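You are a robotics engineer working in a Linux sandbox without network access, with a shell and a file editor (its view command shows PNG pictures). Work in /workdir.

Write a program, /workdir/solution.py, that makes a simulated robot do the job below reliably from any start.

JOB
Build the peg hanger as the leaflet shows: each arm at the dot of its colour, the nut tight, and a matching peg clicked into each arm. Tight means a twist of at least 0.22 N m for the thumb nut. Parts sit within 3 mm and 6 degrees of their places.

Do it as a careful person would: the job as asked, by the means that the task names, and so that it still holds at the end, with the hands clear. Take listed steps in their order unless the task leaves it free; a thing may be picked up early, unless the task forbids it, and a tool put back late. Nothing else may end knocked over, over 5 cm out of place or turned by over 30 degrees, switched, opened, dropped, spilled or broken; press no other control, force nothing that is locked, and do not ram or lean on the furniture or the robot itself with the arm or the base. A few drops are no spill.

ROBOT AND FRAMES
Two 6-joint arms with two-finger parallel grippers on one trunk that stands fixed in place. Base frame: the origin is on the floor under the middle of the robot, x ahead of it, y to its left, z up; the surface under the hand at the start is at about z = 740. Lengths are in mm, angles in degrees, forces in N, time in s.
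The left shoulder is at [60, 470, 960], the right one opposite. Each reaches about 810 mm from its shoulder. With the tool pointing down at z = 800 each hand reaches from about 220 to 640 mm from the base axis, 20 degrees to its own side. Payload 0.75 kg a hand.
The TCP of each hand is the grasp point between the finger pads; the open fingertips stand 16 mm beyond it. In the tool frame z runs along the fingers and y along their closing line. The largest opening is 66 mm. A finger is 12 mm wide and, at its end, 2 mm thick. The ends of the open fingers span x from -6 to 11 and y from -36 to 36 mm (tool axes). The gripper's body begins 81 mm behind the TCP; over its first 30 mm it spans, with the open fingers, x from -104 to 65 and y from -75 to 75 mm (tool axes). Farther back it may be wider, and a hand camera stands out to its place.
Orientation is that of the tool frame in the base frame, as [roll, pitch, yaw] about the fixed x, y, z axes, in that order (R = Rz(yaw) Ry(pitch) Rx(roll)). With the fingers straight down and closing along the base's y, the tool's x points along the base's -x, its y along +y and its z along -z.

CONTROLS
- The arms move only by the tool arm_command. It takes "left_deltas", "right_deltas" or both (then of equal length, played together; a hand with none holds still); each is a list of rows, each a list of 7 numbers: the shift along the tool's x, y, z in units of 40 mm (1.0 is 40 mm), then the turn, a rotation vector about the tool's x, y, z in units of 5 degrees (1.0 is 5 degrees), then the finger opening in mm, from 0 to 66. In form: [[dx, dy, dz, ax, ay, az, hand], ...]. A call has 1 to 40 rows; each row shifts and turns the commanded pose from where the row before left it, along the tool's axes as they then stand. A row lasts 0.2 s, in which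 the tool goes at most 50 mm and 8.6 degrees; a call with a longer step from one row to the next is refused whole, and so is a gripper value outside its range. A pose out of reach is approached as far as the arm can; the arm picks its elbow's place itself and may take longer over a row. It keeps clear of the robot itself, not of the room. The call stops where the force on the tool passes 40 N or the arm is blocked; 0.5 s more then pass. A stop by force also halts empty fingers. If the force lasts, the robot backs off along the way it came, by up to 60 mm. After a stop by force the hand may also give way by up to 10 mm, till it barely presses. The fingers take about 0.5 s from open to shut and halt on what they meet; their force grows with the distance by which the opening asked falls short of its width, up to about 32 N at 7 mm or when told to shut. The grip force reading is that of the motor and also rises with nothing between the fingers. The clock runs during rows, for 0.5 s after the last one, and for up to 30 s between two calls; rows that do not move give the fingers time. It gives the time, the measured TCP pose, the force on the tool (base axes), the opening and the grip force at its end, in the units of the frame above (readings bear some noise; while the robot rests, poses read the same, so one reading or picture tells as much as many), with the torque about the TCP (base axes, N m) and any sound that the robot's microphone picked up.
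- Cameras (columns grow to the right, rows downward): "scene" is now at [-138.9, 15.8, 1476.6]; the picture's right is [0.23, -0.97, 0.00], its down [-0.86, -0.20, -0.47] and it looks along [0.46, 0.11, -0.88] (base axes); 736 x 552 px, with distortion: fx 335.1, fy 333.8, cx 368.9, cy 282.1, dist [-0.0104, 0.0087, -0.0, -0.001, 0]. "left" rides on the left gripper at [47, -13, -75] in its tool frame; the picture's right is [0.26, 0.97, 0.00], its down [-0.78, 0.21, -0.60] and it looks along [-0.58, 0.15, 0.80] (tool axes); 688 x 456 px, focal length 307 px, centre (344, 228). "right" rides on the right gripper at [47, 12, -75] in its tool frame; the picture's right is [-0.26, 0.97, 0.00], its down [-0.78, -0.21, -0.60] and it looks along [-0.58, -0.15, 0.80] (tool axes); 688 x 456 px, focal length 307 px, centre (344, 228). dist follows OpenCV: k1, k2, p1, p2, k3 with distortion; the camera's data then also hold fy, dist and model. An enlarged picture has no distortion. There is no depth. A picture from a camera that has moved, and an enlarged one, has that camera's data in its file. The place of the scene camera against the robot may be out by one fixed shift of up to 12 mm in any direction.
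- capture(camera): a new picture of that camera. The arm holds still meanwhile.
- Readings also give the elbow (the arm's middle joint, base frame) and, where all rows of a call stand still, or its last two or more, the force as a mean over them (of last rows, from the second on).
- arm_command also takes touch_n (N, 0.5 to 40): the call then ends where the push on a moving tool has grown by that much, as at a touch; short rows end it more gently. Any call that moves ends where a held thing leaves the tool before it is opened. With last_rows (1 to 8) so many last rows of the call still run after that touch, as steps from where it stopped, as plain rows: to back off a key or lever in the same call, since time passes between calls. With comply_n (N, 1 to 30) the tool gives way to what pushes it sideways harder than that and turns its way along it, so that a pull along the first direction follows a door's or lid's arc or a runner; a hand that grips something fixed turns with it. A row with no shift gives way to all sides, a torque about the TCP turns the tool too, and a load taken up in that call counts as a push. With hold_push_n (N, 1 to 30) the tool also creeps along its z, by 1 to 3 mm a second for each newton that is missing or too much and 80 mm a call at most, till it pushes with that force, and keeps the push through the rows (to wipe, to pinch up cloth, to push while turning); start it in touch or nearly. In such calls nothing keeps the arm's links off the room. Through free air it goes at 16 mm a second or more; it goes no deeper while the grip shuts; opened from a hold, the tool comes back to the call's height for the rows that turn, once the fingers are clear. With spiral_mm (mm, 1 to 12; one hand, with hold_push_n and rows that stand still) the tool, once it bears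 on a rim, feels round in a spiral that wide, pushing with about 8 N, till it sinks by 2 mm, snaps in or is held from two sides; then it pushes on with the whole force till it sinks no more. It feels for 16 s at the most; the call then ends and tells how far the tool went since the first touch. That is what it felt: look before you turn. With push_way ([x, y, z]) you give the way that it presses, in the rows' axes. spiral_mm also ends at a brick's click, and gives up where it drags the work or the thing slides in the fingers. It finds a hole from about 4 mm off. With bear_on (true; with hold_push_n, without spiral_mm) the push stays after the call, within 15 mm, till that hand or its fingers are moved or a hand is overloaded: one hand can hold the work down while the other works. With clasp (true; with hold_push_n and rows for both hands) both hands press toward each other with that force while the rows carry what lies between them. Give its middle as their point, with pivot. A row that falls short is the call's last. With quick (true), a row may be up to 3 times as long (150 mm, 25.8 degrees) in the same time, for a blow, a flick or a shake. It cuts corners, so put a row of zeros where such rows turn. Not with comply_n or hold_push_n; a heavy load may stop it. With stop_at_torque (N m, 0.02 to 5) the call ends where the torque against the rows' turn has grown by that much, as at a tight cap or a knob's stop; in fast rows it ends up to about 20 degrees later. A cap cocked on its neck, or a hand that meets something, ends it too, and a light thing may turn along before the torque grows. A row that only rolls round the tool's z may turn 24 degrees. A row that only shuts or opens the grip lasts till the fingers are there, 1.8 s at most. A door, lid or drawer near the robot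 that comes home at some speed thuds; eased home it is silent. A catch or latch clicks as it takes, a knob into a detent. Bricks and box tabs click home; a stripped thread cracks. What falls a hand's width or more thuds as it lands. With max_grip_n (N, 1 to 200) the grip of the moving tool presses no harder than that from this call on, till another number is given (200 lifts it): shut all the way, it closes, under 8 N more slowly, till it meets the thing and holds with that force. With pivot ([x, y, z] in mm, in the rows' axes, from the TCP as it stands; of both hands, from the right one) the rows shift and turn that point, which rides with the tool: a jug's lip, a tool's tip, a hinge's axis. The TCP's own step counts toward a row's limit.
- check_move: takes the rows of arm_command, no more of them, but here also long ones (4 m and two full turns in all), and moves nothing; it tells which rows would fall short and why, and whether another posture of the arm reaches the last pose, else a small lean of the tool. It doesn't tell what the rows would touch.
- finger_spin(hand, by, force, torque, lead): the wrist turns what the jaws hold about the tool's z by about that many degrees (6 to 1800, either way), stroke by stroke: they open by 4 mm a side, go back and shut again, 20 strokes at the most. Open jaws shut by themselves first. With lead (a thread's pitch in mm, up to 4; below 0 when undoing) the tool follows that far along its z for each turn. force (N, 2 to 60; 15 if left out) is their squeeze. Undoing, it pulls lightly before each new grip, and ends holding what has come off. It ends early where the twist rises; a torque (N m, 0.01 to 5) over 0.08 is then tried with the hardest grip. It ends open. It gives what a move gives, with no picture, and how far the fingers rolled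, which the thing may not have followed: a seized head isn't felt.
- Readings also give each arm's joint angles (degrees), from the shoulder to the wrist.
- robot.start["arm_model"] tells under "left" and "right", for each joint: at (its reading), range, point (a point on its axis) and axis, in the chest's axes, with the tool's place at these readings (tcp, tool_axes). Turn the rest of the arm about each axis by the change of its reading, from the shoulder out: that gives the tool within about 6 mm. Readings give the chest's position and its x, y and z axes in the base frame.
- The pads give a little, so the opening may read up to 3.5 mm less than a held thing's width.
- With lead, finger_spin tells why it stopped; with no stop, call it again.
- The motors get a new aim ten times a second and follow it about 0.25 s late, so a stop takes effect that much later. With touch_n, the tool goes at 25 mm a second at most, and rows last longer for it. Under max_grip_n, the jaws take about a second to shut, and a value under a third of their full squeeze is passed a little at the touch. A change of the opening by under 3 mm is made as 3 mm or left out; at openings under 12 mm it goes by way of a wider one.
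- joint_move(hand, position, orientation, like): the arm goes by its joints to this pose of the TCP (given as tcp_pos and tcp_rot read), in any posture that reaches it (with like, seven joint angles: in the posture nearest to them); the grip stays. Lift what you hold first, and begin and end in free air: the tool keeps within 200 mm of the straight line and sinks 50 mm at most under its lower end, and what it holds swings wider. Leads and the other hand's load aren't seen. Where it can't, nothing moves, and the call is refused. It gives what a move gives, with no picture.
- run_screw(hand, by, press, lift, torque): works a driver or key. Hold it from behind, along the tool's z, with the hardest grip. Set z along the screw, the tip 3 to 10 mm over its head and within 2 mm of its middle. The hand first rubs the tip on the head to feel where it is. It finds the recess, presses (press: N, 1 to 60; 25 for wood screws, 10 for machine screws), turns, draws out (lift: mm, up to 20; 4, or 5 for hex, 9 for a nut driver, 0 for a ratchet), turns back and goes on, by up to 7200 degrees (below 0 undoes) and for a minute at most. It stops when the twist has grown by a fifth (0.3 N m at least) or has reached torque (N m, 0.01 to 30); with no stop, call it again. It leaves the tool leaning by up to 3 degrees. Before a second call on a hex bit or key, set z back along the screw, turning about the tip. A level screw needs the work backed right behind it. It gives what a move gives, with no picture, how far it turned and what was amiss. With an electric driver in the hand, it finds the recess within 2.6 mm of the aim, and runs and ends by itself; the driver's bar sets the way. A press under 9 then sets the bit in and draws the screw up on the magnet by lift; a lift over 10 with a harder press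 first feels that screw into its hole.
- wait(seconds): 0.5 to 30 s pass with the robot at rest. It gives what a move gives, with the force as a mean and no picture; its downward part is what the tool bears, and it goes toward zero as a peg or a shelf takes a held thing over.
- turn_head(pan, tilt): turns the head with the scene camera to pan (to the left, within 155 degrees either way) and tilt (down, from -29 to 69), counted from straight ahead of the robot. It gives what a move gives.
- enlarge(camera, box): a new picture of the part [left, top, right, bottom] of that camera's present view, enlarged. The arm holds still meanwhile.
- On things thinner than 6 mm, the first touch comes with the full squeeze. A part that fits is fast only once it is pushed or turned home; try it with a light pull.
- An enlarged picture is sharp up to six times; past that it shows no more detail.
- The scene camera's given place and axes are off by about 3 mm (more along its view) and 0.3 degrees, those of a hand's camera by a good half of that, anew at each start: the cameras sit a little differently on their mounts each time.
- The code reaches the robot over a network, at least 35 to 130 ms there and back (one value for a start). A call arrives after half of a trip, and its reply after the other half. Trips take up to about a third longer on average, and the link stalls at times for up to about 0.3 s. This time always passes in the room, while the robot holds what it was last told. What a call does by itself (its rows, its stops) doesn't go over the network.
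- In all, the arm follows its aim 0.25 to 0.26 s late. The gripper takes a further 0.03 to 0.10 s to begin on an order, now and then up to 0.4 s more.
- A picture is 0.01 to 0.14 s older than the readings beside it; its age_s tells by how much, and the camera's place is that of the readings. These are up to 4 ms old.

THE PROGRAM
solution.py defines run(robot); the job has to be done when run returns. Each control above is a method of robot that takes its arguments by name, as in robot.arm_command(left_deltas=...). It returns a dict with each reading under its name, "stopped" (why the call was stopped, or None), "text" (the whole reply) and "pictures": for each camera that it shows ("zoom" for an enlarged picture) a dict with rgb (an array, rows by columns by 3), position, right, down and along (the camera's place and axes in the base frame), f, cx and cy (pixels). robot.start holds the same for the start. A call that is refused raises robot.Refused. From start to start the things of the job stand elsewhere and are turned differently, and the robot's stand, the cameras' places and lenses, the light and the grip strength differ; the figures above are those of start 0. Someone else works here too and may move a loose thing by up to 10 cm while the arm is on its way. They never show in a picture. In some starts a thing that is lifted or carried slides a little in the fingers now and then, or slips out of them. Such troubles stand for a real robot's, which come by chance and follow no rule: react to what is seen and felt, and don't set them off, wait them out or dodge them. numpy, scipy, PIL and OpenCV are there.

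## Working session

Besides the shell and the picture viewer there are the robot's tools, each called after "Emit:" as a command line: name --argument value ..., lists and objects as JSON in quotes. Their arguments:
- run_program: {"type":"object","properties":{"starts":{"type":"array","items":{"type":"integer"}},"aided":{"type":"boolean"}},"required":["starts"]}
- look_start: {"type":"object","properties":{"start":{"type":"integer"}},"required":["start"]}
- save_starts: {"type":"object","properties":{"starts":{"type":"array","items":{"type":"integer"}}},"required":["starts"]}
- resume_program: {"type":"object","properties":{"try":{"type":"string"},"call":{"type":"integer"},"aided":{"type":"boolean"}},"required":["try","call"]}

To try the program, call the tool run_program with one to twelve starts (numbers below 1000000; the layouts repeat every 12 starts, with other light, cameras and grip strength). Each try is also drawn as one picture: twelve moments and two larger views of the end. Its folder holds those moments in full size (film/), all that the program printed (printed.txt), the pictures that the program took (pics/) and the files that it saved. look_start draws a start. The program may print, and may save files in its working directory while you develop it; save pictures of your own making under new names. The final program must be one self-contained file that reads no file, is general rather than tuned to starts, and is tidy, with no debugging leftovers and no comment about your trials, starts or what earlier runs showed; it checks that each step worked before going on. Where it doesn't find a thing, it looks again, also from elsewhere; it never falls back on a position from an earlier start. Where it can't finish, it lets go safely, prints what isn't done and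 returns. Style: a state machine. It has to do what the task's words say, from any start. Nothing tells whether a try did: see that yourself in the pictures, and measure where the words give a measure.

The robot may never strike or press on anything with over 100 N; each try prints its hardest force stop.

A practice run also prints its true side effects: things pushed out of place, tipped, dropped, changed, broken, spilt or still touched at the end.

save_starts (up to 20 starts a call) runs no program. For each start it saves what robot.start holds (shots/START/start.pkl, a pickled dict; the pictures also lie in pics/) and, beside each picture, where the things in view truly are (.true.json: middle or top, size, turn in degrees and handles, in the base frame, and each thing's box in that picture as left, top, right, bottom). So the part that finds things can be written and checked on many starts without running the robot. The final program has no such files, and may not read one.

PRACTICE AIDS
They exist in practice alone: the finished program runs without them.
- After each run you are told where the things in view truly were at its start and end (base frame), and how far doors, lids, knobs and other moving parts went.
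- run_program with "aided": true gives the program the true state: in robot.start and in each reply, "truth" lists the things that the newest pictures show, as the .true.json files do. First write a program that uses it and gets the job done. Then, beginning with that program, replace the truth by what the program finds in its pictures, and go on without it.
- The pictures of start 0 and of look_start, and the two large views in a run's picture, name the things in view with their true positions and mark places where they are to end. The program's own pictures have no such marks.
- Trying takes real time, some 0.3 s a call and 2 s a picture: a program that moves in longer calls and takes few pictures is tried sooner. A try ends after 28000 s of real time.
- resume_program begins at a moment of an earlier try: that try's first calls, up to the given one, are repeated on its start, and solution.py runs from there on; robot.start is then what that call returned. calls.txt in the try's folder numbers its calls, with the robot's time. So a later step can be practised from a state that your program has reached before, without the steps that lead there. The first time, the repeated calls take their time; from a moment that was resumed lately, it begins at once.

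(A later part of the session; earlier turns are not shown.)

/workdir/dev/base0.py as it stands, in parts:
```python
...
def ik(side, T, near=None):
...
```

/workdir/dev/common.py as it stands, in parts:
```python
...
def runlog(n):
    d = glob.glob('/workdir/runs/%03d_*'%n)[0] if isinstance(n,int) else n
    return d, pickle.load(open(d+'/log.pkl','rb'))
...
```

Emit:
run_program --starts '[0,9,3]'

```text
start 0: the program ran to its end; ended at 296 s after 276 calls; force stops 0; side effects: none; picture: runs/006_start0/film.png
truly, at the start (base frame, mm): hanger arm middle [618.0, 296.0, 749.0], turned 5.0 degrees; hanger arm middle [444.0, 181.0, 749.0], turned 179.0 degrees; hanger arm middle [438.0, 443.0, 749.0], turned 150.0 degrees; hanger arm middle [603.0, 351.0, 749.0], turned -8.0 degrees; hanger arm middle [482.0, 236.0, 749.0], turned 18.0 degrees; hanger arm middle [600.0, 480.0, 749.0], turned 94.0 degrees; hanger arm middle [655.0, 192.0, 749.0], turned -72.0 degrees; hanger arm middle [460.0, 314.0, 749.0], turned -4.0 degrees; clamping disc middle [316.0, -251.0, 744.0], turned -135.0 degrees; swivel peg middle [579.0, -193.0, 785.0], turned -82.0 degrees; swivel peg middle [641.0, -233.0, 785.0], turned -82.0 degrees; swivel peg middle [566.0, -98.0, 785.0], turned -82.0 degrees; swivel peg middle [628.0, -138.0, 785.0], turned -82.0 degrees; swivel peg middle [622.0, -90.0, 785.0], turned -82.0 degrees; swivel peg middle [573.0, -145.0, 785.0], turned -82.0 degrees; swivel peg middle [635.0, -186.0, 785.0], turned -82.0 degrees
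truly, at the end (base frame, mm): hanger arm middle [618.0, 296.0, 749.0], turned 5.0 degrees; hanger arm middle [444.0, 181.0, 749.0], turned 179.0 degrees; hanger arm middle [438.0, 443.0, 749.0], turned 150.0 degrees; hanger arm middle [603.0, 351.0, 749.0], turned -8.0 degrees; hanger arm middle [482.0, 236.0, 749.0], turned 18.0 degrees; hanger arm middle [600.0, 480.0, 749.0], turned 94.0 degrees; hanger arm middle [655.0, 192.0, 749.0], turned -72.0 degrees; hanger arm middle [460.0, 314.0, 749.0], turned -4.0 degrees; clamping disc middle [316.0, -251.0, 744.0], turned -135.0 degrees; swivel peg middle [579.0, -193.0, 785.0], turned -82.0 degrees; swivel peg middle [641.0, -233.0, 785.0], turned -82.0 degrees; swivel peg middle [566.0, -98.0, 785.0], turned -82.0 degrees; swivel peg middle [628.0, -138.0, 785.0], turned -82.0 degrees; swivel peg middle [622.0, -90.0, 785.0], turned -82.0 degrees; swivel peg middle [573.0, -145.0, 785.0], turned -82.0 degrees; swivel peg middle [635.0, -186.0, 785.0], turned -82.0 degrees
 16.  914.2] err [-26.2 -33.6 -43.1] rot [-13.2 -31.2  31.4] F [7.1, 6.6, -7.0] w 66.0 None q [50.  31.2  0.  98.2 56.1 -1.4  0. ]
   see right_p6 1.0 [-19.97   8.79  -5.79  -0.74   1.89   3.4 ]
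p7 right t 180.8 cmd [471.2   6.8 957.4] err [-46.6 -27.9 -46. ] rot [-13.6 -31.4  31.4] F [5.7, 8.2, -5.7] w 66.0 None q [ 51.9  24.2   0.  101.  140.9  -4.6 -34. ]
   see right_p7 1.0 [-9.83 20.02 15.29  2.1  -0.98  3.13]
p8 right t 188.2 cmd [488.4   3.8 891.5] err [-17.8 -21.8  -9.7] rot [-12.4 -32.5  31.8] F [-6.5, -5.8, 6.1] w 66.0 None q [  47.2   32.4    0.    94.2 -115.2   -1.7   19. ]
   see right_p8 1.0 [11.68 -9.55  5.61 -0.87 -2.79 -1.17]
p9 right t 192.5 cmd [491.3  -8.2 910.2] err [-15.3  -9.3 -16.2] rot [-10.2 -33.3  28. ] F [5.4, 5.8, -4.2] w 66.0 None q [  47.3   31.6    0.    94.5  -10.6   -1.6 -132.2]
   see right_p9 1.0 [-11.39  -4.6  -10.46  -2.93   1.21   1.37]
p10 right t 198.5 cmd [512.5 -49.6 971.6] err [-34.7  11.4 -39.7] rot [ -55.1 -105.4  106.6] F [3.9, 3.8, -3.4] w 66.0 None q [42.6 26.4  0.  91.8 38.9 16.1 -4.6]
   see right_p10 0.97 [-21.19   0.63  -8.07  -1.74   1.89   2.86]
p11 right t 203.1 cmd [494.3  19.4 885. ] err [ 46.8 -18.9  34.2] rot [-24.6 -66.6  69.7] F [-10.1, -6.4, 1.9] w 66.0 None q [  37.9   41.     0.    74.5   73.8   23.4 -173.3]
   see right_p11 0.25 [-15.71   1.26   0.74  -1.32   0.3    2.93]
   see right_j0_0 0.0 [-13.21   3.54   2.44  -0.51  -0.06   2.19]
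   see right_j0_2 0.0 [-12.97   3.92   2.82  -0.36  -0.08   2.11]
   see right_j0_6 0.4 [-15.66   1.44  -0.22  -0.27   1.1    3.94]
   see right_j0_10 0.3 [-15.95   1.36   0.03  -0.09   0.66   3.44]
   see right_j4_0 0.72 [-15.57   1.65  -0.31  -0.28   0.95   3.7 ]
   see right_j4_2 0.78 [-15.74   1.38  -0.79  -0.41   1.14   3.75]
   see right_j4_6 0.85 [-15.72   0.61  -1.37  -0.55   1.23   3.64]
   see right_j4_10 0.75 [-15.88   0.89  -1.03  -0.48   1.18   3.68]
   see right_j6_0 0.86 [-15.44   0.89  -0.72  -0.45   1.11   3.69]
   see right_j6_2 0.64 [-15.72   0.89  -1.11  -0.38   1.11   3.63]
   see right_j6_6 0.54 [-15.86   0.92  -0.95  -0.49   1.13   3.71]
   see right_j6_10 0.62 [-15.77   0.56  -1.24  -0.36   1.06   3.68]
 right t 293.3 cmd [470.7  -7.2 971. ] err [ 59.   18.  -50.8] rot [-12.9 -66.3  72.6] F [7.5, 5.8, -0.7] w 66.0 None q [  37.8   42.     0.    73.6   78.    28.3 -173.7]
 right t 295.4 cmd [ 320. -730. 1050.] err [294. 746.  70.] rot [-47.1 -89.3 143.3] F [2.0, 1.0, 1.0] w 66.0 None q [  35.3   55.     0.    14.7   31.8   46.4 -101.7]

start 9: the program ran to its end; ended at 292 s after 276 calls; force stops 0; side effects: none; picture: runs/006_start9/film.png
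truly, at the start (base frame, mm): hanger arm middle [639.0, 242.0, 749.0], turned 0.0 degrees; hanger arm middle [480.0, 196.0, 749.0], turned 178.0 degrees; hanger arm middle [307.0, 302.0, 749.0], turned 92.0 degrees; hanger arm middle [666.0, 281.0, 749.0], turned 6.0 degrees; hanger arm middle [570.0, 354.0, 749.0], turned 95.0 degrees; hanger arm middle [694.0, 378.0, 749.0], turned 62.0 degrees; hanger arm middle [613.0, 157.0, 749.0], turned 55.0 degrees; hanger arm middle [410.0, 113.0, 749.0], turned -11.0 degrees; clamping disc middle [403.0, -116.0, 744.0], turned 172.0 degrees; swivel peg middle [561.0, -294.0, 785.0], turned -103.0 degrees; swivel peg middle [605.0, -353.0, 785.0], turned -103.0 degrees; swivel peg middle [582.0, -201.0, 785.0], turned -103.0 degrees; swivel peg middle [626.0, -260.0, 785.0], turned -103.0 degrees; swivel peg middle [636.0, -213.0, 785.0], turned -103.0 degrees; swivel peg middle [571.0, -248.0, 785.0], turned -103.0 degrees; swivel peg middle [616.0, -307.0, 785.0], turned -103.0 degrees
truly, at the end (base frame, mm): hanger arm middle [639.0, 242.0, 749.0], turned 0.0 degrees; hanger arm middle [480.0, 196.0, 749.0], turned 178.0 degrees; hanger arm middle [307.0, 302.0, 749.0], turned 92.0 degrees; hanger arm middle [666.0, 281.0, 749.0], turned 6.0 degrees; hanger arm middle [570.0, 354.0, 749.0], turned 95.0 degrees; hanger arm middle [694.0, 378.0, 749.0], turned 62.0 degrees; hanger arm middle [613.0, 157.0, 749.0], turned 55.0 degrees; hanger arm middle [410.0, 113.0, 749.0], turned -11.0 degrees; clamping disc middle [403.0, -116.0, 744.0], turned 172.0 degrees; swivel peg middle [561.0, -294.0, 785.0], turned -103.0 degrees; swivel peg middle [605.0, -353.0, 785.0], turned -103.0 degrees; swivel peg middle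 [582.0, -201.0, 785.0], turned -103.0 degrees; swivel peg middle [626.0, -260.0, 785.0], turned -103.0 degrees; swivel peg middle [636.0, -213.0, 785.0], turned -103.0 degrees; swivel peg middle [571.0, -248.0, 785.0], turned -103.0 degrees; swivel peg middle [616.0, -307.0, 785.0], turned -103.0 degrees
.5, -9.1, 0.2] w 65.9 None q [43.  37.   0.  73.8 -0.7 29.1 50.9]
   see right_p5 1.0 [-1.47  1.39 -3.79  0.81 -1.01  0.07]
p6 right t 173.7 cmd [518.5 -31.6 923.5] err [ -0.4  -2.6 -21.7] rot [-1.5  1.3  0. ] F [2.1, 2.1, -4.0] w 65.9 None q [ 43.9  37.    0.   73.4  -2.1  31.6 102.7]
   see right_p6 0.99 [-2.59  2.21 -4.48  0.79 -0.94  0.18]
p7 right t 176.4 cmd [517.4 -40.8 966.7] err [ -1.3   0.5 -22.4] rot [-1.4  1.3  0.2] F [2.2, 2.5, -5.1] w 65.9 None q [ 43.5  33.1   0.   71.8  -1.1  37.  151.5]
   see right_p7 1.0 [-2.73  3.97 -3.93  0.88 -0.91  0.31]
p8 right t 182.8 cmd [534.2 -45.6 900.7] err [0.4 1.  5.7] rot [ 0.2 -0.3  0.2] F [-2.2, -0.7, 3.0] w 65.9 None q [ 41.7  36.8   0.   73.9   1.   29.  -51.6]
   see right_p8 1.0 [-1.    2.71 -2.52  0.93 -1.11  0.09]
p9 right t 185.4 cmd [535.8 -57.8 919.4] err [ -0.6   0.7 -19. ] rot [-1.   1.5 -0. ] F [9.4, 9.1, -1.6] w 65.9 None q [  40.6   36.5    0.    74.7    2.4   30.6 -103.3]
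   see right_p9 0.99 [-1.59  3.3  -2.74  0.95 -1.06  0.12]
p10 right t 194.3 cmd [ 552.5 -101.2  980.8] err [ -0.3  -0.3 -22.3] rot [-1.3  1.6  0.4] F [0.9, 1.9, -4.8] w 65.9 None q [ 29.7  31.6   0.   73.9  34.6  42.1 157.9]
   see right_p10 1.0 [ 2.5   1.43 -2.48  0.67 -1.34 -0.85]
p11 right t 200.6 cmd [541.7 -30.7 889.3] err [ 0.5 -2.8  1.9] rot [-0.   0.4 -0.4] F [-7.8, -7.6, 0.9] w 65.9 None q [42.1 40.9  0.  69.2  0.1 30.3  0.1]
   see right_p11 0.99 [-0.85  1.59 -3.49  0.92 -1.08  0.11]
   see right_j0_0 0.97 [-1.08  1.38 -3.25  0.9  -1.1   0.08]
   see right_j0_2 0.99 [-1.03  1.45 -3.54  0.88 -1.09  0.09]
   see right_j0_6 0.99 [-0.96  1.93 -3.79  0.9  -1.07  0.13]
   see right_j0_10 0.99 [-0.76  1.5  -3.52  0.91 -1.13  0.08]
   see right_j4_0 0.98 [-1.23  1.82 -3.72  0.91 -1.05  0.21]
   see right_j4_2 0.99 [-1.17  1.59 -3.58  0.9  -1.08  0.09]
   see right_j4_6 0.99 [-0.92  1.24 -3.49  0.87 -1.13  0.01]
   see right_j4_10 0.99 [-0.98  1.67 -3.65  0.9  -1.08  0.1 ]
   see right_j6_0 1.0 [-0.95  1.56 -3.39  0.89 -1.07  0.11]
   see right_j6_2 0.99 [-1.2   1.76 -3.21  0.88 -1.08  0.1 ]
   see right_j6_6 1.0 [-1.07  1.45 -3.79  0.89 -1.08  0.09]
   see right_j6_10 0.99 [-1.03  1.63 -3.64  0.91 -1.09  0.13]
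 right t 285.2 cmd [515.4 -54.7 980.3] err [ -0.3  -0.6 -23.7] rot [-1.8  1.8  0.3] F [-0.3, -0.3, -5.0] w 65.9 None q [42.3 33.   0.  67.4  0.2 47.1 -0.5]
 right t 291.6 cmd [ 320. -730. 1050.] err [  4.   -2.7 -12.3] rot [2.  0.4 0.2] F [6.6, -5.9, 1.3] w 65.9 None q [-45.4   3.8   0.   89.7   1.1  88.3  -0.8]

start 3: the program crashed; ended at 0 s after 1 calls; force stops 0; side effects: none; picture: runs/006_start3/film.png
truly, at the start (base frame, mm): hanger arm middle [583.0, 184.0, 749.0], turned -2.0 degrees; hanger arm middle [361.0, 14.0, 749.0], turned 28.0 degrees; hanger arm middle [269.0, 269.0, 749.0], turned -166.0 degrees; hanger arm middle [495.0, 293.0, 749.0], turned -5.0 degrees; hanger arm middle [459.0, 234.0, 749.0], turned 1.0 degrees; hanger arm middle [742.0, 320.0, 749.0], turned -141.0 degrees; hanger arm middle [522.0, 95.0, 749.0], turned -24.0 degrees; hanger arm middle [366.0, 127.0, 749.0], turned 8.0 degrees; clamping disc middle [371.0, -255.0, 744.0], turned 102.0 degrees; swivel peg middle [536.0, -281.0, 785.0], turned -89.0 degrees; swivel peg middle [593.0, -328.0, 785.0], turned -89.0 degrees; swivel peg middle [534.0, -185.0, 785.0], turned -89.0 degrees; swivel peg middle [591.0, -232.0, 785.0], turned -89.0 degrees; swivel peg middle [590.0, -184.0, 785.0], turned -89.0 degrees; swivel peg middle [535.0, -233.0, 785.0], turned -89.0 degrees; swivel peg middle [592.0, -280.0, 785.0], turned -89.0 degrees
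truly, at the end (base frame, mm): hanger arm middle [583.0, 184.0, 749.0], turned -2.0 degrees; hanger arm middle [361.0, 14.0, 749.0], turned 28.0 degrees; hanger arm middle [269.0, 269.0, 749.0], turned -166.0 degrees; hanger arm middle [495.0, 293.0, 749.0], turned -5.0 degrees; hanger arm middle [459.0, 234.0, 749.0], turned 1.0 degrees; hanger arm middle [742.0, 320.0, 749.0], turned -141.0 degrees; hanger arm middle [522.0, 95.0, 749.0], turned -24.0 degrees; hanger arm middle [366.0, 127.0, 749.0], turned 8.0 degrees; clamping disc middle [371.0, -255.0, 744.0], turned 102.0 degrees; swivel peg middle [536.0, -281.0, 785.0], turned -89.0 degrees; swivel peg middle [593.0, -328.0, 785.0], turned -89.0 degrees; swivel peg middle [534.0, -185.0, 785.0], turned -89.0 degrees; swivel peg middle [591.0, -232.0, 785.0], turned -89.0 degrees; swivel peg middle [590.0, -184.0, 785.0], turned -89.0 degrees; swivel peg middle [535.0, -233.0, 785.0], turned -89.0 degrees; swivel peg middle [592.0, -280.0, 785.0], turned -89.0 degrees
Traceback (most recent call last):
  File "solution.py", line 571, in run
    for H in (L,R): jgo(H,park[H.side],speed=1.05)
                    ~~~^^^^^^^^^^^^^^^^^^^^^^^^^^^
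  File "solution.py", line 101, in jgo
    return play(H, Ts[1:]+[Ts[-1]]*still, tag, **kw)
  File "solution.py", line 89, in play
    rep = H.r.arm_command(**{H.side+'_deltas': rows[i:i+40]}, **kw)
Refused: 66.1 is not a number from 0 to 66
```

```bash
cd /workdir; grep -v "_j[046]_" runs/006_start0/printed.txt | cut -c1-175 | head -46; grep "see left_j" runs/006_start0/printed.txt; grep -E "^hub|see .*_p" runs/006_start9/printed.txt
```

```text
 left t 4.4 cmd [ 320.  730. 1050.] err [ -2.    0.2 -11.7] rot [-2.   0.4 -0.1] F [7.3, 6.8, 2.3] w 66.0 None q [-45.9   2.7   0.   90.9   1.1  88.2  -1. ]
 right t 6.4 cmd [ 320. -730. 1050.] err [ 1.8 -0.5 -2.2] rot [0.4 0.4 0.6] F [6.1, -5.4, 4.3] w 66.0 None q [-44.9   2.2   0.   89.7   0.   88.6  -0.5]
hub [523.8  52.6 831. ] 0.1 0.16541400089687294 ['green', 'blue', 'red', 'yellow', 'green', 'blue', 'red', 'yellow'] 0.9655172413793104
 left t 13.8 cmd [464.3 106.1 971. ] err [-0.2  2.3  6.2] rot [-0.2 -0.5  0.4] F [1.4, -1.1, 4.0] w 66.0 None q [41.9 16.2  0.  91.6 -0.6 36.8  0.6]
p0 left t 15.5 cmd [477.6  93.3 890.2] err [ 1.3 -0.4  8.1] rot [-0.3 -0.4  0.4] F [2.6, -1.9, 3.3] w 66.0 None q [42.1 24.6  0.  97.2 -1.2 17.9  1.4]
   see left_p0 0.97 [-7.92 -5.07  3.63  0.59 -0.6  -0.89]
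p1 left t 17.9 cmd [460.   71.4 885. ] err [0.7 1.7 2.7] rot [-0.3 -0.2  0.3] F [-4.3, 8.5, 0.9] w 66.0 None q [ 53.3  28.3   0.   95.7 -57.8  29.8  81.7]
   see left_p1 0.99 [-7.76 -7.66  4.74  0.37 -0.61 -0.98]
p2 left t 21.1 cmd [497.3 113.6 885. ] err [-0.8 -0.6  2.4] rot [ 0.  -0.3 -0.1] F [-1.2, -0.3, 0.7] w 66.0 None q [ 30.8  28.3   0.   95.7  57.4  29.7 -81.3]
   see left_p2 1.0 [-8.36 -2.71  1.33  0.83 -0.44 -0.88]
p3 left t 24.0 cmd [439.2 118.3 968.2] err [ -1.2   2.8 -16.2] rot [1.2 1.1 0.3] F [-0.5, 1.4, -5.6] w 66.0 None q [43.  18.   0.  89.8 -0.9 48.9  1.6]
   see left_p3 0.99 [-5.46 -3.62  4.29  0.64 -0.69 -0.64]
p4 left t 26.2 cmd [452.5 113.8 885. ] err [ 0.2 -0.7  7.4] rot [-0.2 -0.3 -0.1] F [1.3, -2.2, 3.3] w 66.0 None q [ 42.4  19.9   0.  116.1   1.4 -11.4  -1.3]
   see left_p4 0.98 [-9.52 -6.7   3.17  0.44 -0.47 -1.16]
p5 left t 29.0 cmd [484.1  97.3 892. ] err [-2.5  0.8  2.9] rot [-0.5  0.   0.4] F [-8.0, 6.9, -0.4] w 66.0 None q [ 41.3  24.7   0.   97.7   1.5  17.4 -51.5]
   see left_p5 1.0 [-7.6  -3.64  3.02  0.66 -0.6  -0.84]
p6 left t 31.8 cmd [485.2 108.7 910.8] err [ -1.6   0.2 -13.1] rot [0.8 1.  0. ] F [4.7, -4.3, -3.6] w 66.0 None q [  40.    23.9    0.    97.6    3.6   19.9 -105. ]
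   see left_p6 0.99 [-6.12 -2.8   3.45  0.7  -0.66 -0.78]
p7 left t 34.6 cmd [481.8 116.1 953.6] err [ -2.5   1.3 -16. ] rot [0.9 1.6 0. ] F [-0.3, -1.6, -4.7] w 66.0 None q [  39.4   19.     0.    96.7    4.2   26.2 -155.6]
   see left_p7 0.99 [-4.2  -2.34  4.3   0.67 -0.77 -0.68]
p8 left t 41.2 cmd [475.2  86.4 892.6] err [1.1 0.8 5.6] rot [-0.3 -0.3  0.4] F [-1.7, 1.4, 3.1] w 66.0 None q [42.9 24.9  0.  96.6 -2.5 18.3 53.3]
   see left_p8 1.0 [-7.17 -5.99  4.59  0.52 -0.62 -0.89]
p9 left t 44.0 cmd [466.9  83.4 913.6] err [ -0.    2.6 -14.2] rot [1.1 1.  0.1] F [3.6, -2.3, -4.5] w 66.0 None q [ 43.8  24.2   0.   96.6  -3.7  20.7 104.9]
   see left_p9 1.0 [-5.53 -5.79  5.54  0.47 -0.68 -0.86]
p10 left t 53.0 cmd [432.5  75.8 977.4] err [  0.2   0.7 -13.9] rot [1.  0.7 0.5] F [3.8, -3.5, -3.1] w 66.0 None q [  54.8   17.5    0.    96.4  -42.5   35.1 -148.3]
   see left_p10 1.0 [-3.92 -5.66  7.6   0.46 -0.9  -0.72]
p11 left t 59.4 cmd [491.5  83.  885. ] err [-3.1  0.9  2.3] rot [ 0.2 -0.2 -0. ] F [-5.6, 5.0, 1.2] w 66.0 None q [42.1 27.9  0.  93.7 -0.8 18.5  0.7]
   see left_p11 0.98 [-7.52 -4.84  3.51  0.56 -0.6  -0.88]
 left t 149.8 cmd [464.3 106.1 971. ] err [ -2.6   2.5 -17.7] rot [ 1.3  1.5 -0. ] F [-0.7, 1.1, -6.3] w 66.0 None q [41.9 18.3  0.  92.2  0.2 36.5 -0.3]
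 left t 155.5 cmd [ 320.  730. 1050.] err [ -0.2   0.4 -15.2] rot [-2.3  0.9 -0.1] F [1.0, 0.6, -5.1] w 66.0 None q [-45.6   3.3   0.   90.8   1.   88.2  -0.7]
 right t 162.3 cmd [470.7  -7.2 971. ] err [  3.6  -4.5 -10.2] rot [-1.5 -0.1 -0.3] F [-3.3, -2.5, 1.0] w 66.0 None q [48.2 32.5  0.  67.9 -1.4 45.8  0.4]
p0 right t 163.9 cmd [481.7   7.6 890.2] err [ 4.8 -3.9 -4.2] rot [-1.2 -0.5 -0.1] F [2.9, 1.6, 3.2] w 66.0 None q [48.3 38.7  0.  74.2 -1.8 27.7  0.7]
   see right_p0 1.0 [-8.62 -9.96 -7.45 -3.25  1.06  0.52]
p1 right t 166.1 cmd [503.3 -10.7 885. ] err [-1.5 -4.4 -9.9] rot [-1.6 -0.1  0. ] F [-11.0, -7.7, 0.3] w 66.0 None q [ 38.9  41.4   0.   73.3  42.6  34.8 -63.9]
   see right_p1 1.0 [-17.43  -3.55  -6.07  -1.96   1.85   2.78]
p2 right t 169.1 cmd [462.2  27.7 885. ] err [  1.2  -6.4 -10.7] rot [-1.6 -0.1 -0.1] F [-3.6, -7.7, 2.4] w 66.0 None q [ 58.1  42.1   0.   72.7 -45.1  35.7  64.6]
   see right_p2 1.0 [  0.33 -10.97   2.25  -2.69  -1.03  -1.28]
p3 right t 171.7 cmd [446.3 -21.5 968.2] err [ -0.7  -3.2 -33.7] rot [-3.4  1.4  0.2] F [-1.6, -0.8, -6.0] w 66.0 None q [49.6 34.9  0.  65.1 -1.7 58.5  1.3]
   see right_p3 0.98 [ -6.69 -16.95  -5.31  -3.54   0.69  -0.09]
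p4 right t 173.8 cmd [459.  -15.6 885. ] err [  0.5  -4.3 -24.8] rot [-2.7  0.7  0.7] F [7.7, 8.1, -3.1] w 66.0 None q [48.5 33.6  0.  97.   6.2 -3.1 -7.7]
   see right_p4 0.9 [-13.44  -1.97 -12.12  -2.72   1.61   1.53]
p5 right t 175.2 cmd [479.2  14.5 893.1] err [-20.4 -31.4 -31.4] rot [-13.4 -31.4  31.7] F [-5.8, -2.1, -1.7] w 66.0 None q [ 48.7  33.6   0.   95.7  17.   -0.6 -12.1]
   see right_p5 0.92 [-16.7    2.57 -10.21  -2.23   1.86   2.2 ]
p6 right t 178.0 cmd [471.4  16.  914.2] err [-26.2 -33.6 -43.1] rot [-13.2 -31.2  31.4] F [7.1, 6.6, -7.0] w 66.0 None q [50.  31.2  0.  98.2 56.1 -1.4  0. ]
   see right_p6 1.0 [-19.97   8.79  -5.79  -0.74   1.89   3.4 ]
p7 right t 180.8 cmd [471.2   6.8 957.4] err [-46.6 -27.9 -46. ] rot [-13.6 -31.4  31.4] F [5.7, 8.2, -5.7] w 66.0 None q [ 51.9  24.2   0.  101.  140.9  -4.6 -34. ]
   see left_j0_0 1.0 [-7.62 -4.79  3.58  0.58 -0.57 -0.88]
   see left_j0_2 0.97 [-7.63 -4.99  3.41  0.58 -0.6  -0.86]
   see left_j0_6 0.99 [-7.63 -4.88  3.82  0.59 -0.65 -0.86]
   see left_j0_10 0.97 [-7.89 -4.91  3.83  0.6  -0.62 -0.86]
   see left_j4_0 0.99 [-7.73 -5.02  3.7   0.57 -0.6  -0.91]
   see left_j4_2 0.97 [-7.65 -4.96  3.61  0.6  -0.61 -0.88]
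   see left_j4_6 0.98 [-7.59 -4.68  3.68  0.6  -0.59 -0.86]
   see left_j4_10 0.97 [-7.76 -5.08  3.78  0.58 -0.6  -0.91]
   see left_j6_0 0.97 [-7.74 -4.87  3.76  0.57 -0.6  -0.89]
   see left_j6_2 0.97 [-7.56 -5.08  3.74  0.58 -0.6  -0.87]
   see left_j6_6 0.99 [-7.63 -5.01  3.72  0.56 -0.61 -0.88]
   see left_j6_10 0.97 [-7.75 -4.84  3.59  0.59 -0.6  -0.87]
hub [ 5.745e+02 -8.000e-01  8.403e+02] 0.0 0.20795427174443654 ['green', 'blue', 'red', 'yellow', 'green', 'blue', 'red', 'yellow'] 0.9910714285714286
   see left_p0 0.99 [ -4.63   2.83 -12.82   2.38  -0.21  -2.01]
   see left_p1 1.0 [ -1.11   5.04 -10.37   2.91  -0.32  -1.18]
   see left_p2 1.0 [ -7.7   -0.8  -11.24   1.31  -0.66  -2.62]
   see left_p3 0.99 [ -7.13   2.43 -13.04   1.97   0.2   -2.35]
   see left_p4 0.96 [ -4.6    0.29 -13.93   2.65  -0.4   -1.71]
   see left_p5 0.99 [ -5.48   2.88 -13.46   2.39  -0.25  -1.96]
   see left_p6 1.0 [ -6.28   3.53 -14.22   2.29  -0.32  -2.02]
   see left_p7 1.0 [ -5.73   5.36 -14.14   2.16  -0.35  -2.08]
   see left_p8 1.0 [ -3.59   3.08 -12.42   2.29  -0.16  -2.07]
   see left_p9 0.99 [ -3.45   3.3  -12.08   2.15  -0.2   -2.14]
   see left_p10 0.99 [ -0.72   8.86 -11.01   2.76  -0.51  -1.34]
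   see left_p11 0.99 [ -4.32   2.64 -12.51   2.34  -0.19  -2.04]
   see right_p0 0.99 [-0.92  1.93 -3.15  0.89 -1.06  0.11]
   see right_p1 1.0 [ 3.31 -1.9  -3.6   0.42 -1.38 -1.27]
   see right_p2 1.0 [-5.82  3.62 -7.7   0.48  0.11  1.2 ]
   see right_p3 0.99 [-1.81  6.23 -3.75  1.11 -0.79  0.59]
   see right_p4 0.99 [-0.89 -1.38 -0.51  0.74 -1.23 -0.29]
   see right_p5 1.0 [-1.47  1.39 -3.79  0.81 -1.01  0.07]
   see right_p6 0.99 [-2.59  2.21 -4.48  0.79 -0.94  0.18]
   see right_p7 1.0 [-2.73  3.97 -3.93  0.88 -0.91  0.31]
   see right_p8 1.0 [-1.    2.71 -2.52  0.93 -1.11  0.09]
   see right_p9 0.99 [-1.59  3.3  -2.74  0.95 -1.06  0.12]
   see right_p10 1.0 [ 2.5   1.43 -2.48  0.67 -1.34 -0.85]
   see right_p11 0.99 [-0.85  1.59 -3.49  0.92 -1.08  0.11]
```

```bash
cd /workdir/dev; cat > fr0.py <<'EOF'
from common import *
import base0
for run,side in [('/workdir/runs/006_start0','left'),('/workdir/runs/006_start9','left'),('/workdir/runs/006_start9','right')]:
    d,L=runlog(run); print(run,side)
    for j in [0,1,3,4,5,6]:
        M=[l for l in L if l['kind']=='move' and l['side']==side and l['tag']=='j%d'%j]
        qc=np.array([base0.ik(side,l['cmd'],l['q']) for l in M]); q=np.array([base0.ik(side,l['T'],l['q']) for l in M])
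        print(j,'cmd',qc[:,j]-qc[-1,j]); print('  err',(q-qc)[:,j])
EOF
python3 fr0.py
```

```text
/workdir/runs/006_start0 left
0 cmd [-1.   -0.5   0.    0.25  0.5   0.75  1.    0.75  0.5   0.25  0.   -0.25 -0.5   0.  ]
  err [ 0.12  0.04 -0.22 -0.05 -0.14 -0.15 -0.13  0.16  0.31  0.2  -0.03  0.26  0.2   0.11]
1 cmd [-1.2 -0.6  0.   0.3  0.6  0.9  1.2  0.9  0.6  0.3  0.  -0.3 -0.6  0. ]
  err [ 0.77  0.17 -0.37 -0.55 -0.53 -0.56 -0.5  -0.2   0.09  0.4   0.7   0.95  1.23  0.62]
3 cmd [-1.2 -0.6  0.   0.3  0.6  0.9  1.2  0.9  0.6  0.3  0.  -0.3 -0.6  0. ]
  err [ 0.47 -0.23 -0.44 -0.41 -0.21 -0.43 -0.23  0.08  0.35  0.54  0.71  0.48  0.63  0.07]
4 cmd [-3.   -1.5   0.    0.75  1.5   2.25  3.    2.25  1.5   0.75  0.   -0.75 -1.5   0.  ]
  err [-0.6  -1.5  -0.48 -0.93 -0.69 -0.55 -0.37  0.06  0.27 -0.57 -0.83 -1.62 -0.38 -0.27]
5 cmd [-2.  -1.   0.   0.5  1.   1.5  2.   1.5  1.   0.5  0.  -0.5 -1.   0. ]
  err [ 0.53 -0.68  0.23 -0.28  0.21 -0.29  0.28 -0.12  0.27  0.39  0.01  0.57  0.43 -0.17]
6 cmd [-3.   -1.5   0.    0.75  1.5   2.25  3.    2.25  1.5   0.75  0.   -0.75 -1.5   0.  ]
  err [ 0.24  0.57 -0.6   0.52  0.77  0.41  0.46  0.52  0.37  0.19  0.85  0.81  0.88  0.52]
/workdir/runs/006_start9 left
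0 cmd [-1.   -0.5   0.    0.25  0.5   0.75  1.    0.75  0.5   0.25  0.   -0.25 -0.5   0.  ]
  err [ 0.14 -0.08 -0.14 -0.22 -0.22 -0.26 -0.24  0.05  0.03  0.04  0.04  0.01  0.02 -0.19]
1 cmd [-1.2 -0.6  0.   0.3  0.6  0.9  1.2  0.9  0.6  0.3  0.  -0.3 -0.6  0. ]
  err [ 1.05  0.44 -0.2  -0.46 -0.46 -0.56 -0.24  0.07  0.38  0.66  0.94  1.22  1.54  0.91]
3 cmd [-1.2 -0.6  0.   0.3  0.6  0.9  1.2  0.9  0.6  0.3  0.  -0.3 -0.6  0. ]
  err [ 0.48 -0.17 -0.48 -0.43 -0.45 -0.23 -0.27  0.03 -0.11  0.17  0.06  0.18  0.19 -0.44]
4 cmd [-3.   -1.5   0.    0.75  1.5   2.25  3.    2.25  1.5   0.75  0.   -0.75 -1.5   0.  ]
  err [ 0.33  0.49  0.37  0.22 -0.28  0.17  0.68  0.75  0.53  1.31  0.49  0.41  1.06  0.17]
5 cmd [-2.  -1.   0.   0.5  1.   1.5  2.   1.5  1.   0.5  0.  -0.5 -1.   0. ]
  err [ 0.86  0.2   0.48  0.02 -0.24 -0.02  0.1   0.64  0.44  0.13  0.68  0.3   0.74 -0.24]
6 cmd [-3.   -1.5   0.    0.75  1.5   2.25  3.    2.25  1.5   0.75  0.   -0.75 -1.5   0.  ]
  err [ 0.02 -0.21 -0.27 -0.6  -0.3  -0.42 -0.34 -0.18 -0.32 -0.16 -0.7  -0.16 -0.14 -0.17]
/workdir/runs/006_start9 right
0 cmd [-1.   -0.5   0.    0.25  0.5   0.75  1.    0.75  0.5   0.25  0.   -0.25 -0.5   0.  ]
  err [ 0.08 -0.25 -0.23 -0.37 -0.32 -0.31 -0.19  0.04  0.04 -0.01 -0.06  0.13  0.03 -0.26]
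1 cmd [-1.2 -0.6  0.   0.3  0.6  0.9  1.2  0.9  0.6  0.3  0.  -0.3 -0.6  0. ]
  err [ 1.2   0.55 -0.05 -0.31 -0.56 -0.47 -0.34 -0.04  0.24  0.51  0.79  1.12  1.41  0.81]
3 cmd [-1.2 -0.6  0.   0.3  0.6  0.9  1.2  0.9  0.6  0.3  0.  -0.3 -0.6  0. ]
  err [ 0.11 -0.55 -0.75 -0.79 -0.65 -0.33 -0.45 -0.18 -0.15  0.11  0.19 -0.02  0.12 -0.34]
4 cmd [-3.   -1.5   0.    0.75  1.5   2.25  3.    2.25  1.5   0.75  0.   -0.75 -1.5   0.  ]
  err [ 0.33  0.11  0.11 -0.22 -0.39 -0.18 -0.55  0.52  0.56 -0.37  0.13  0.26  0.72 -0.14]
5 cmd [-2.  -1.   0.   0.5  1.   1.5  2.   1.5  1.   0.5  0.  -0.5 -1.   0. ]
  err [ 1.26  0.4   0.11  0.46 -0.12 -0.27  0.41  0.96  0.64  0.76  0.28  0.94  0.24  0.21]
6 cmd [-3.   -1.5   0.    0.75  1.5   2.25  3.    2.25  1.5   0.75  0.   -0.75 -1.5   0.  ]
  err [-0.1  -0.53 -0.12 -0.67 -0.36 -0.47 -0.84  0.28  0.2   0.12  0.04 -0.02 -0.14 -0.57]
```

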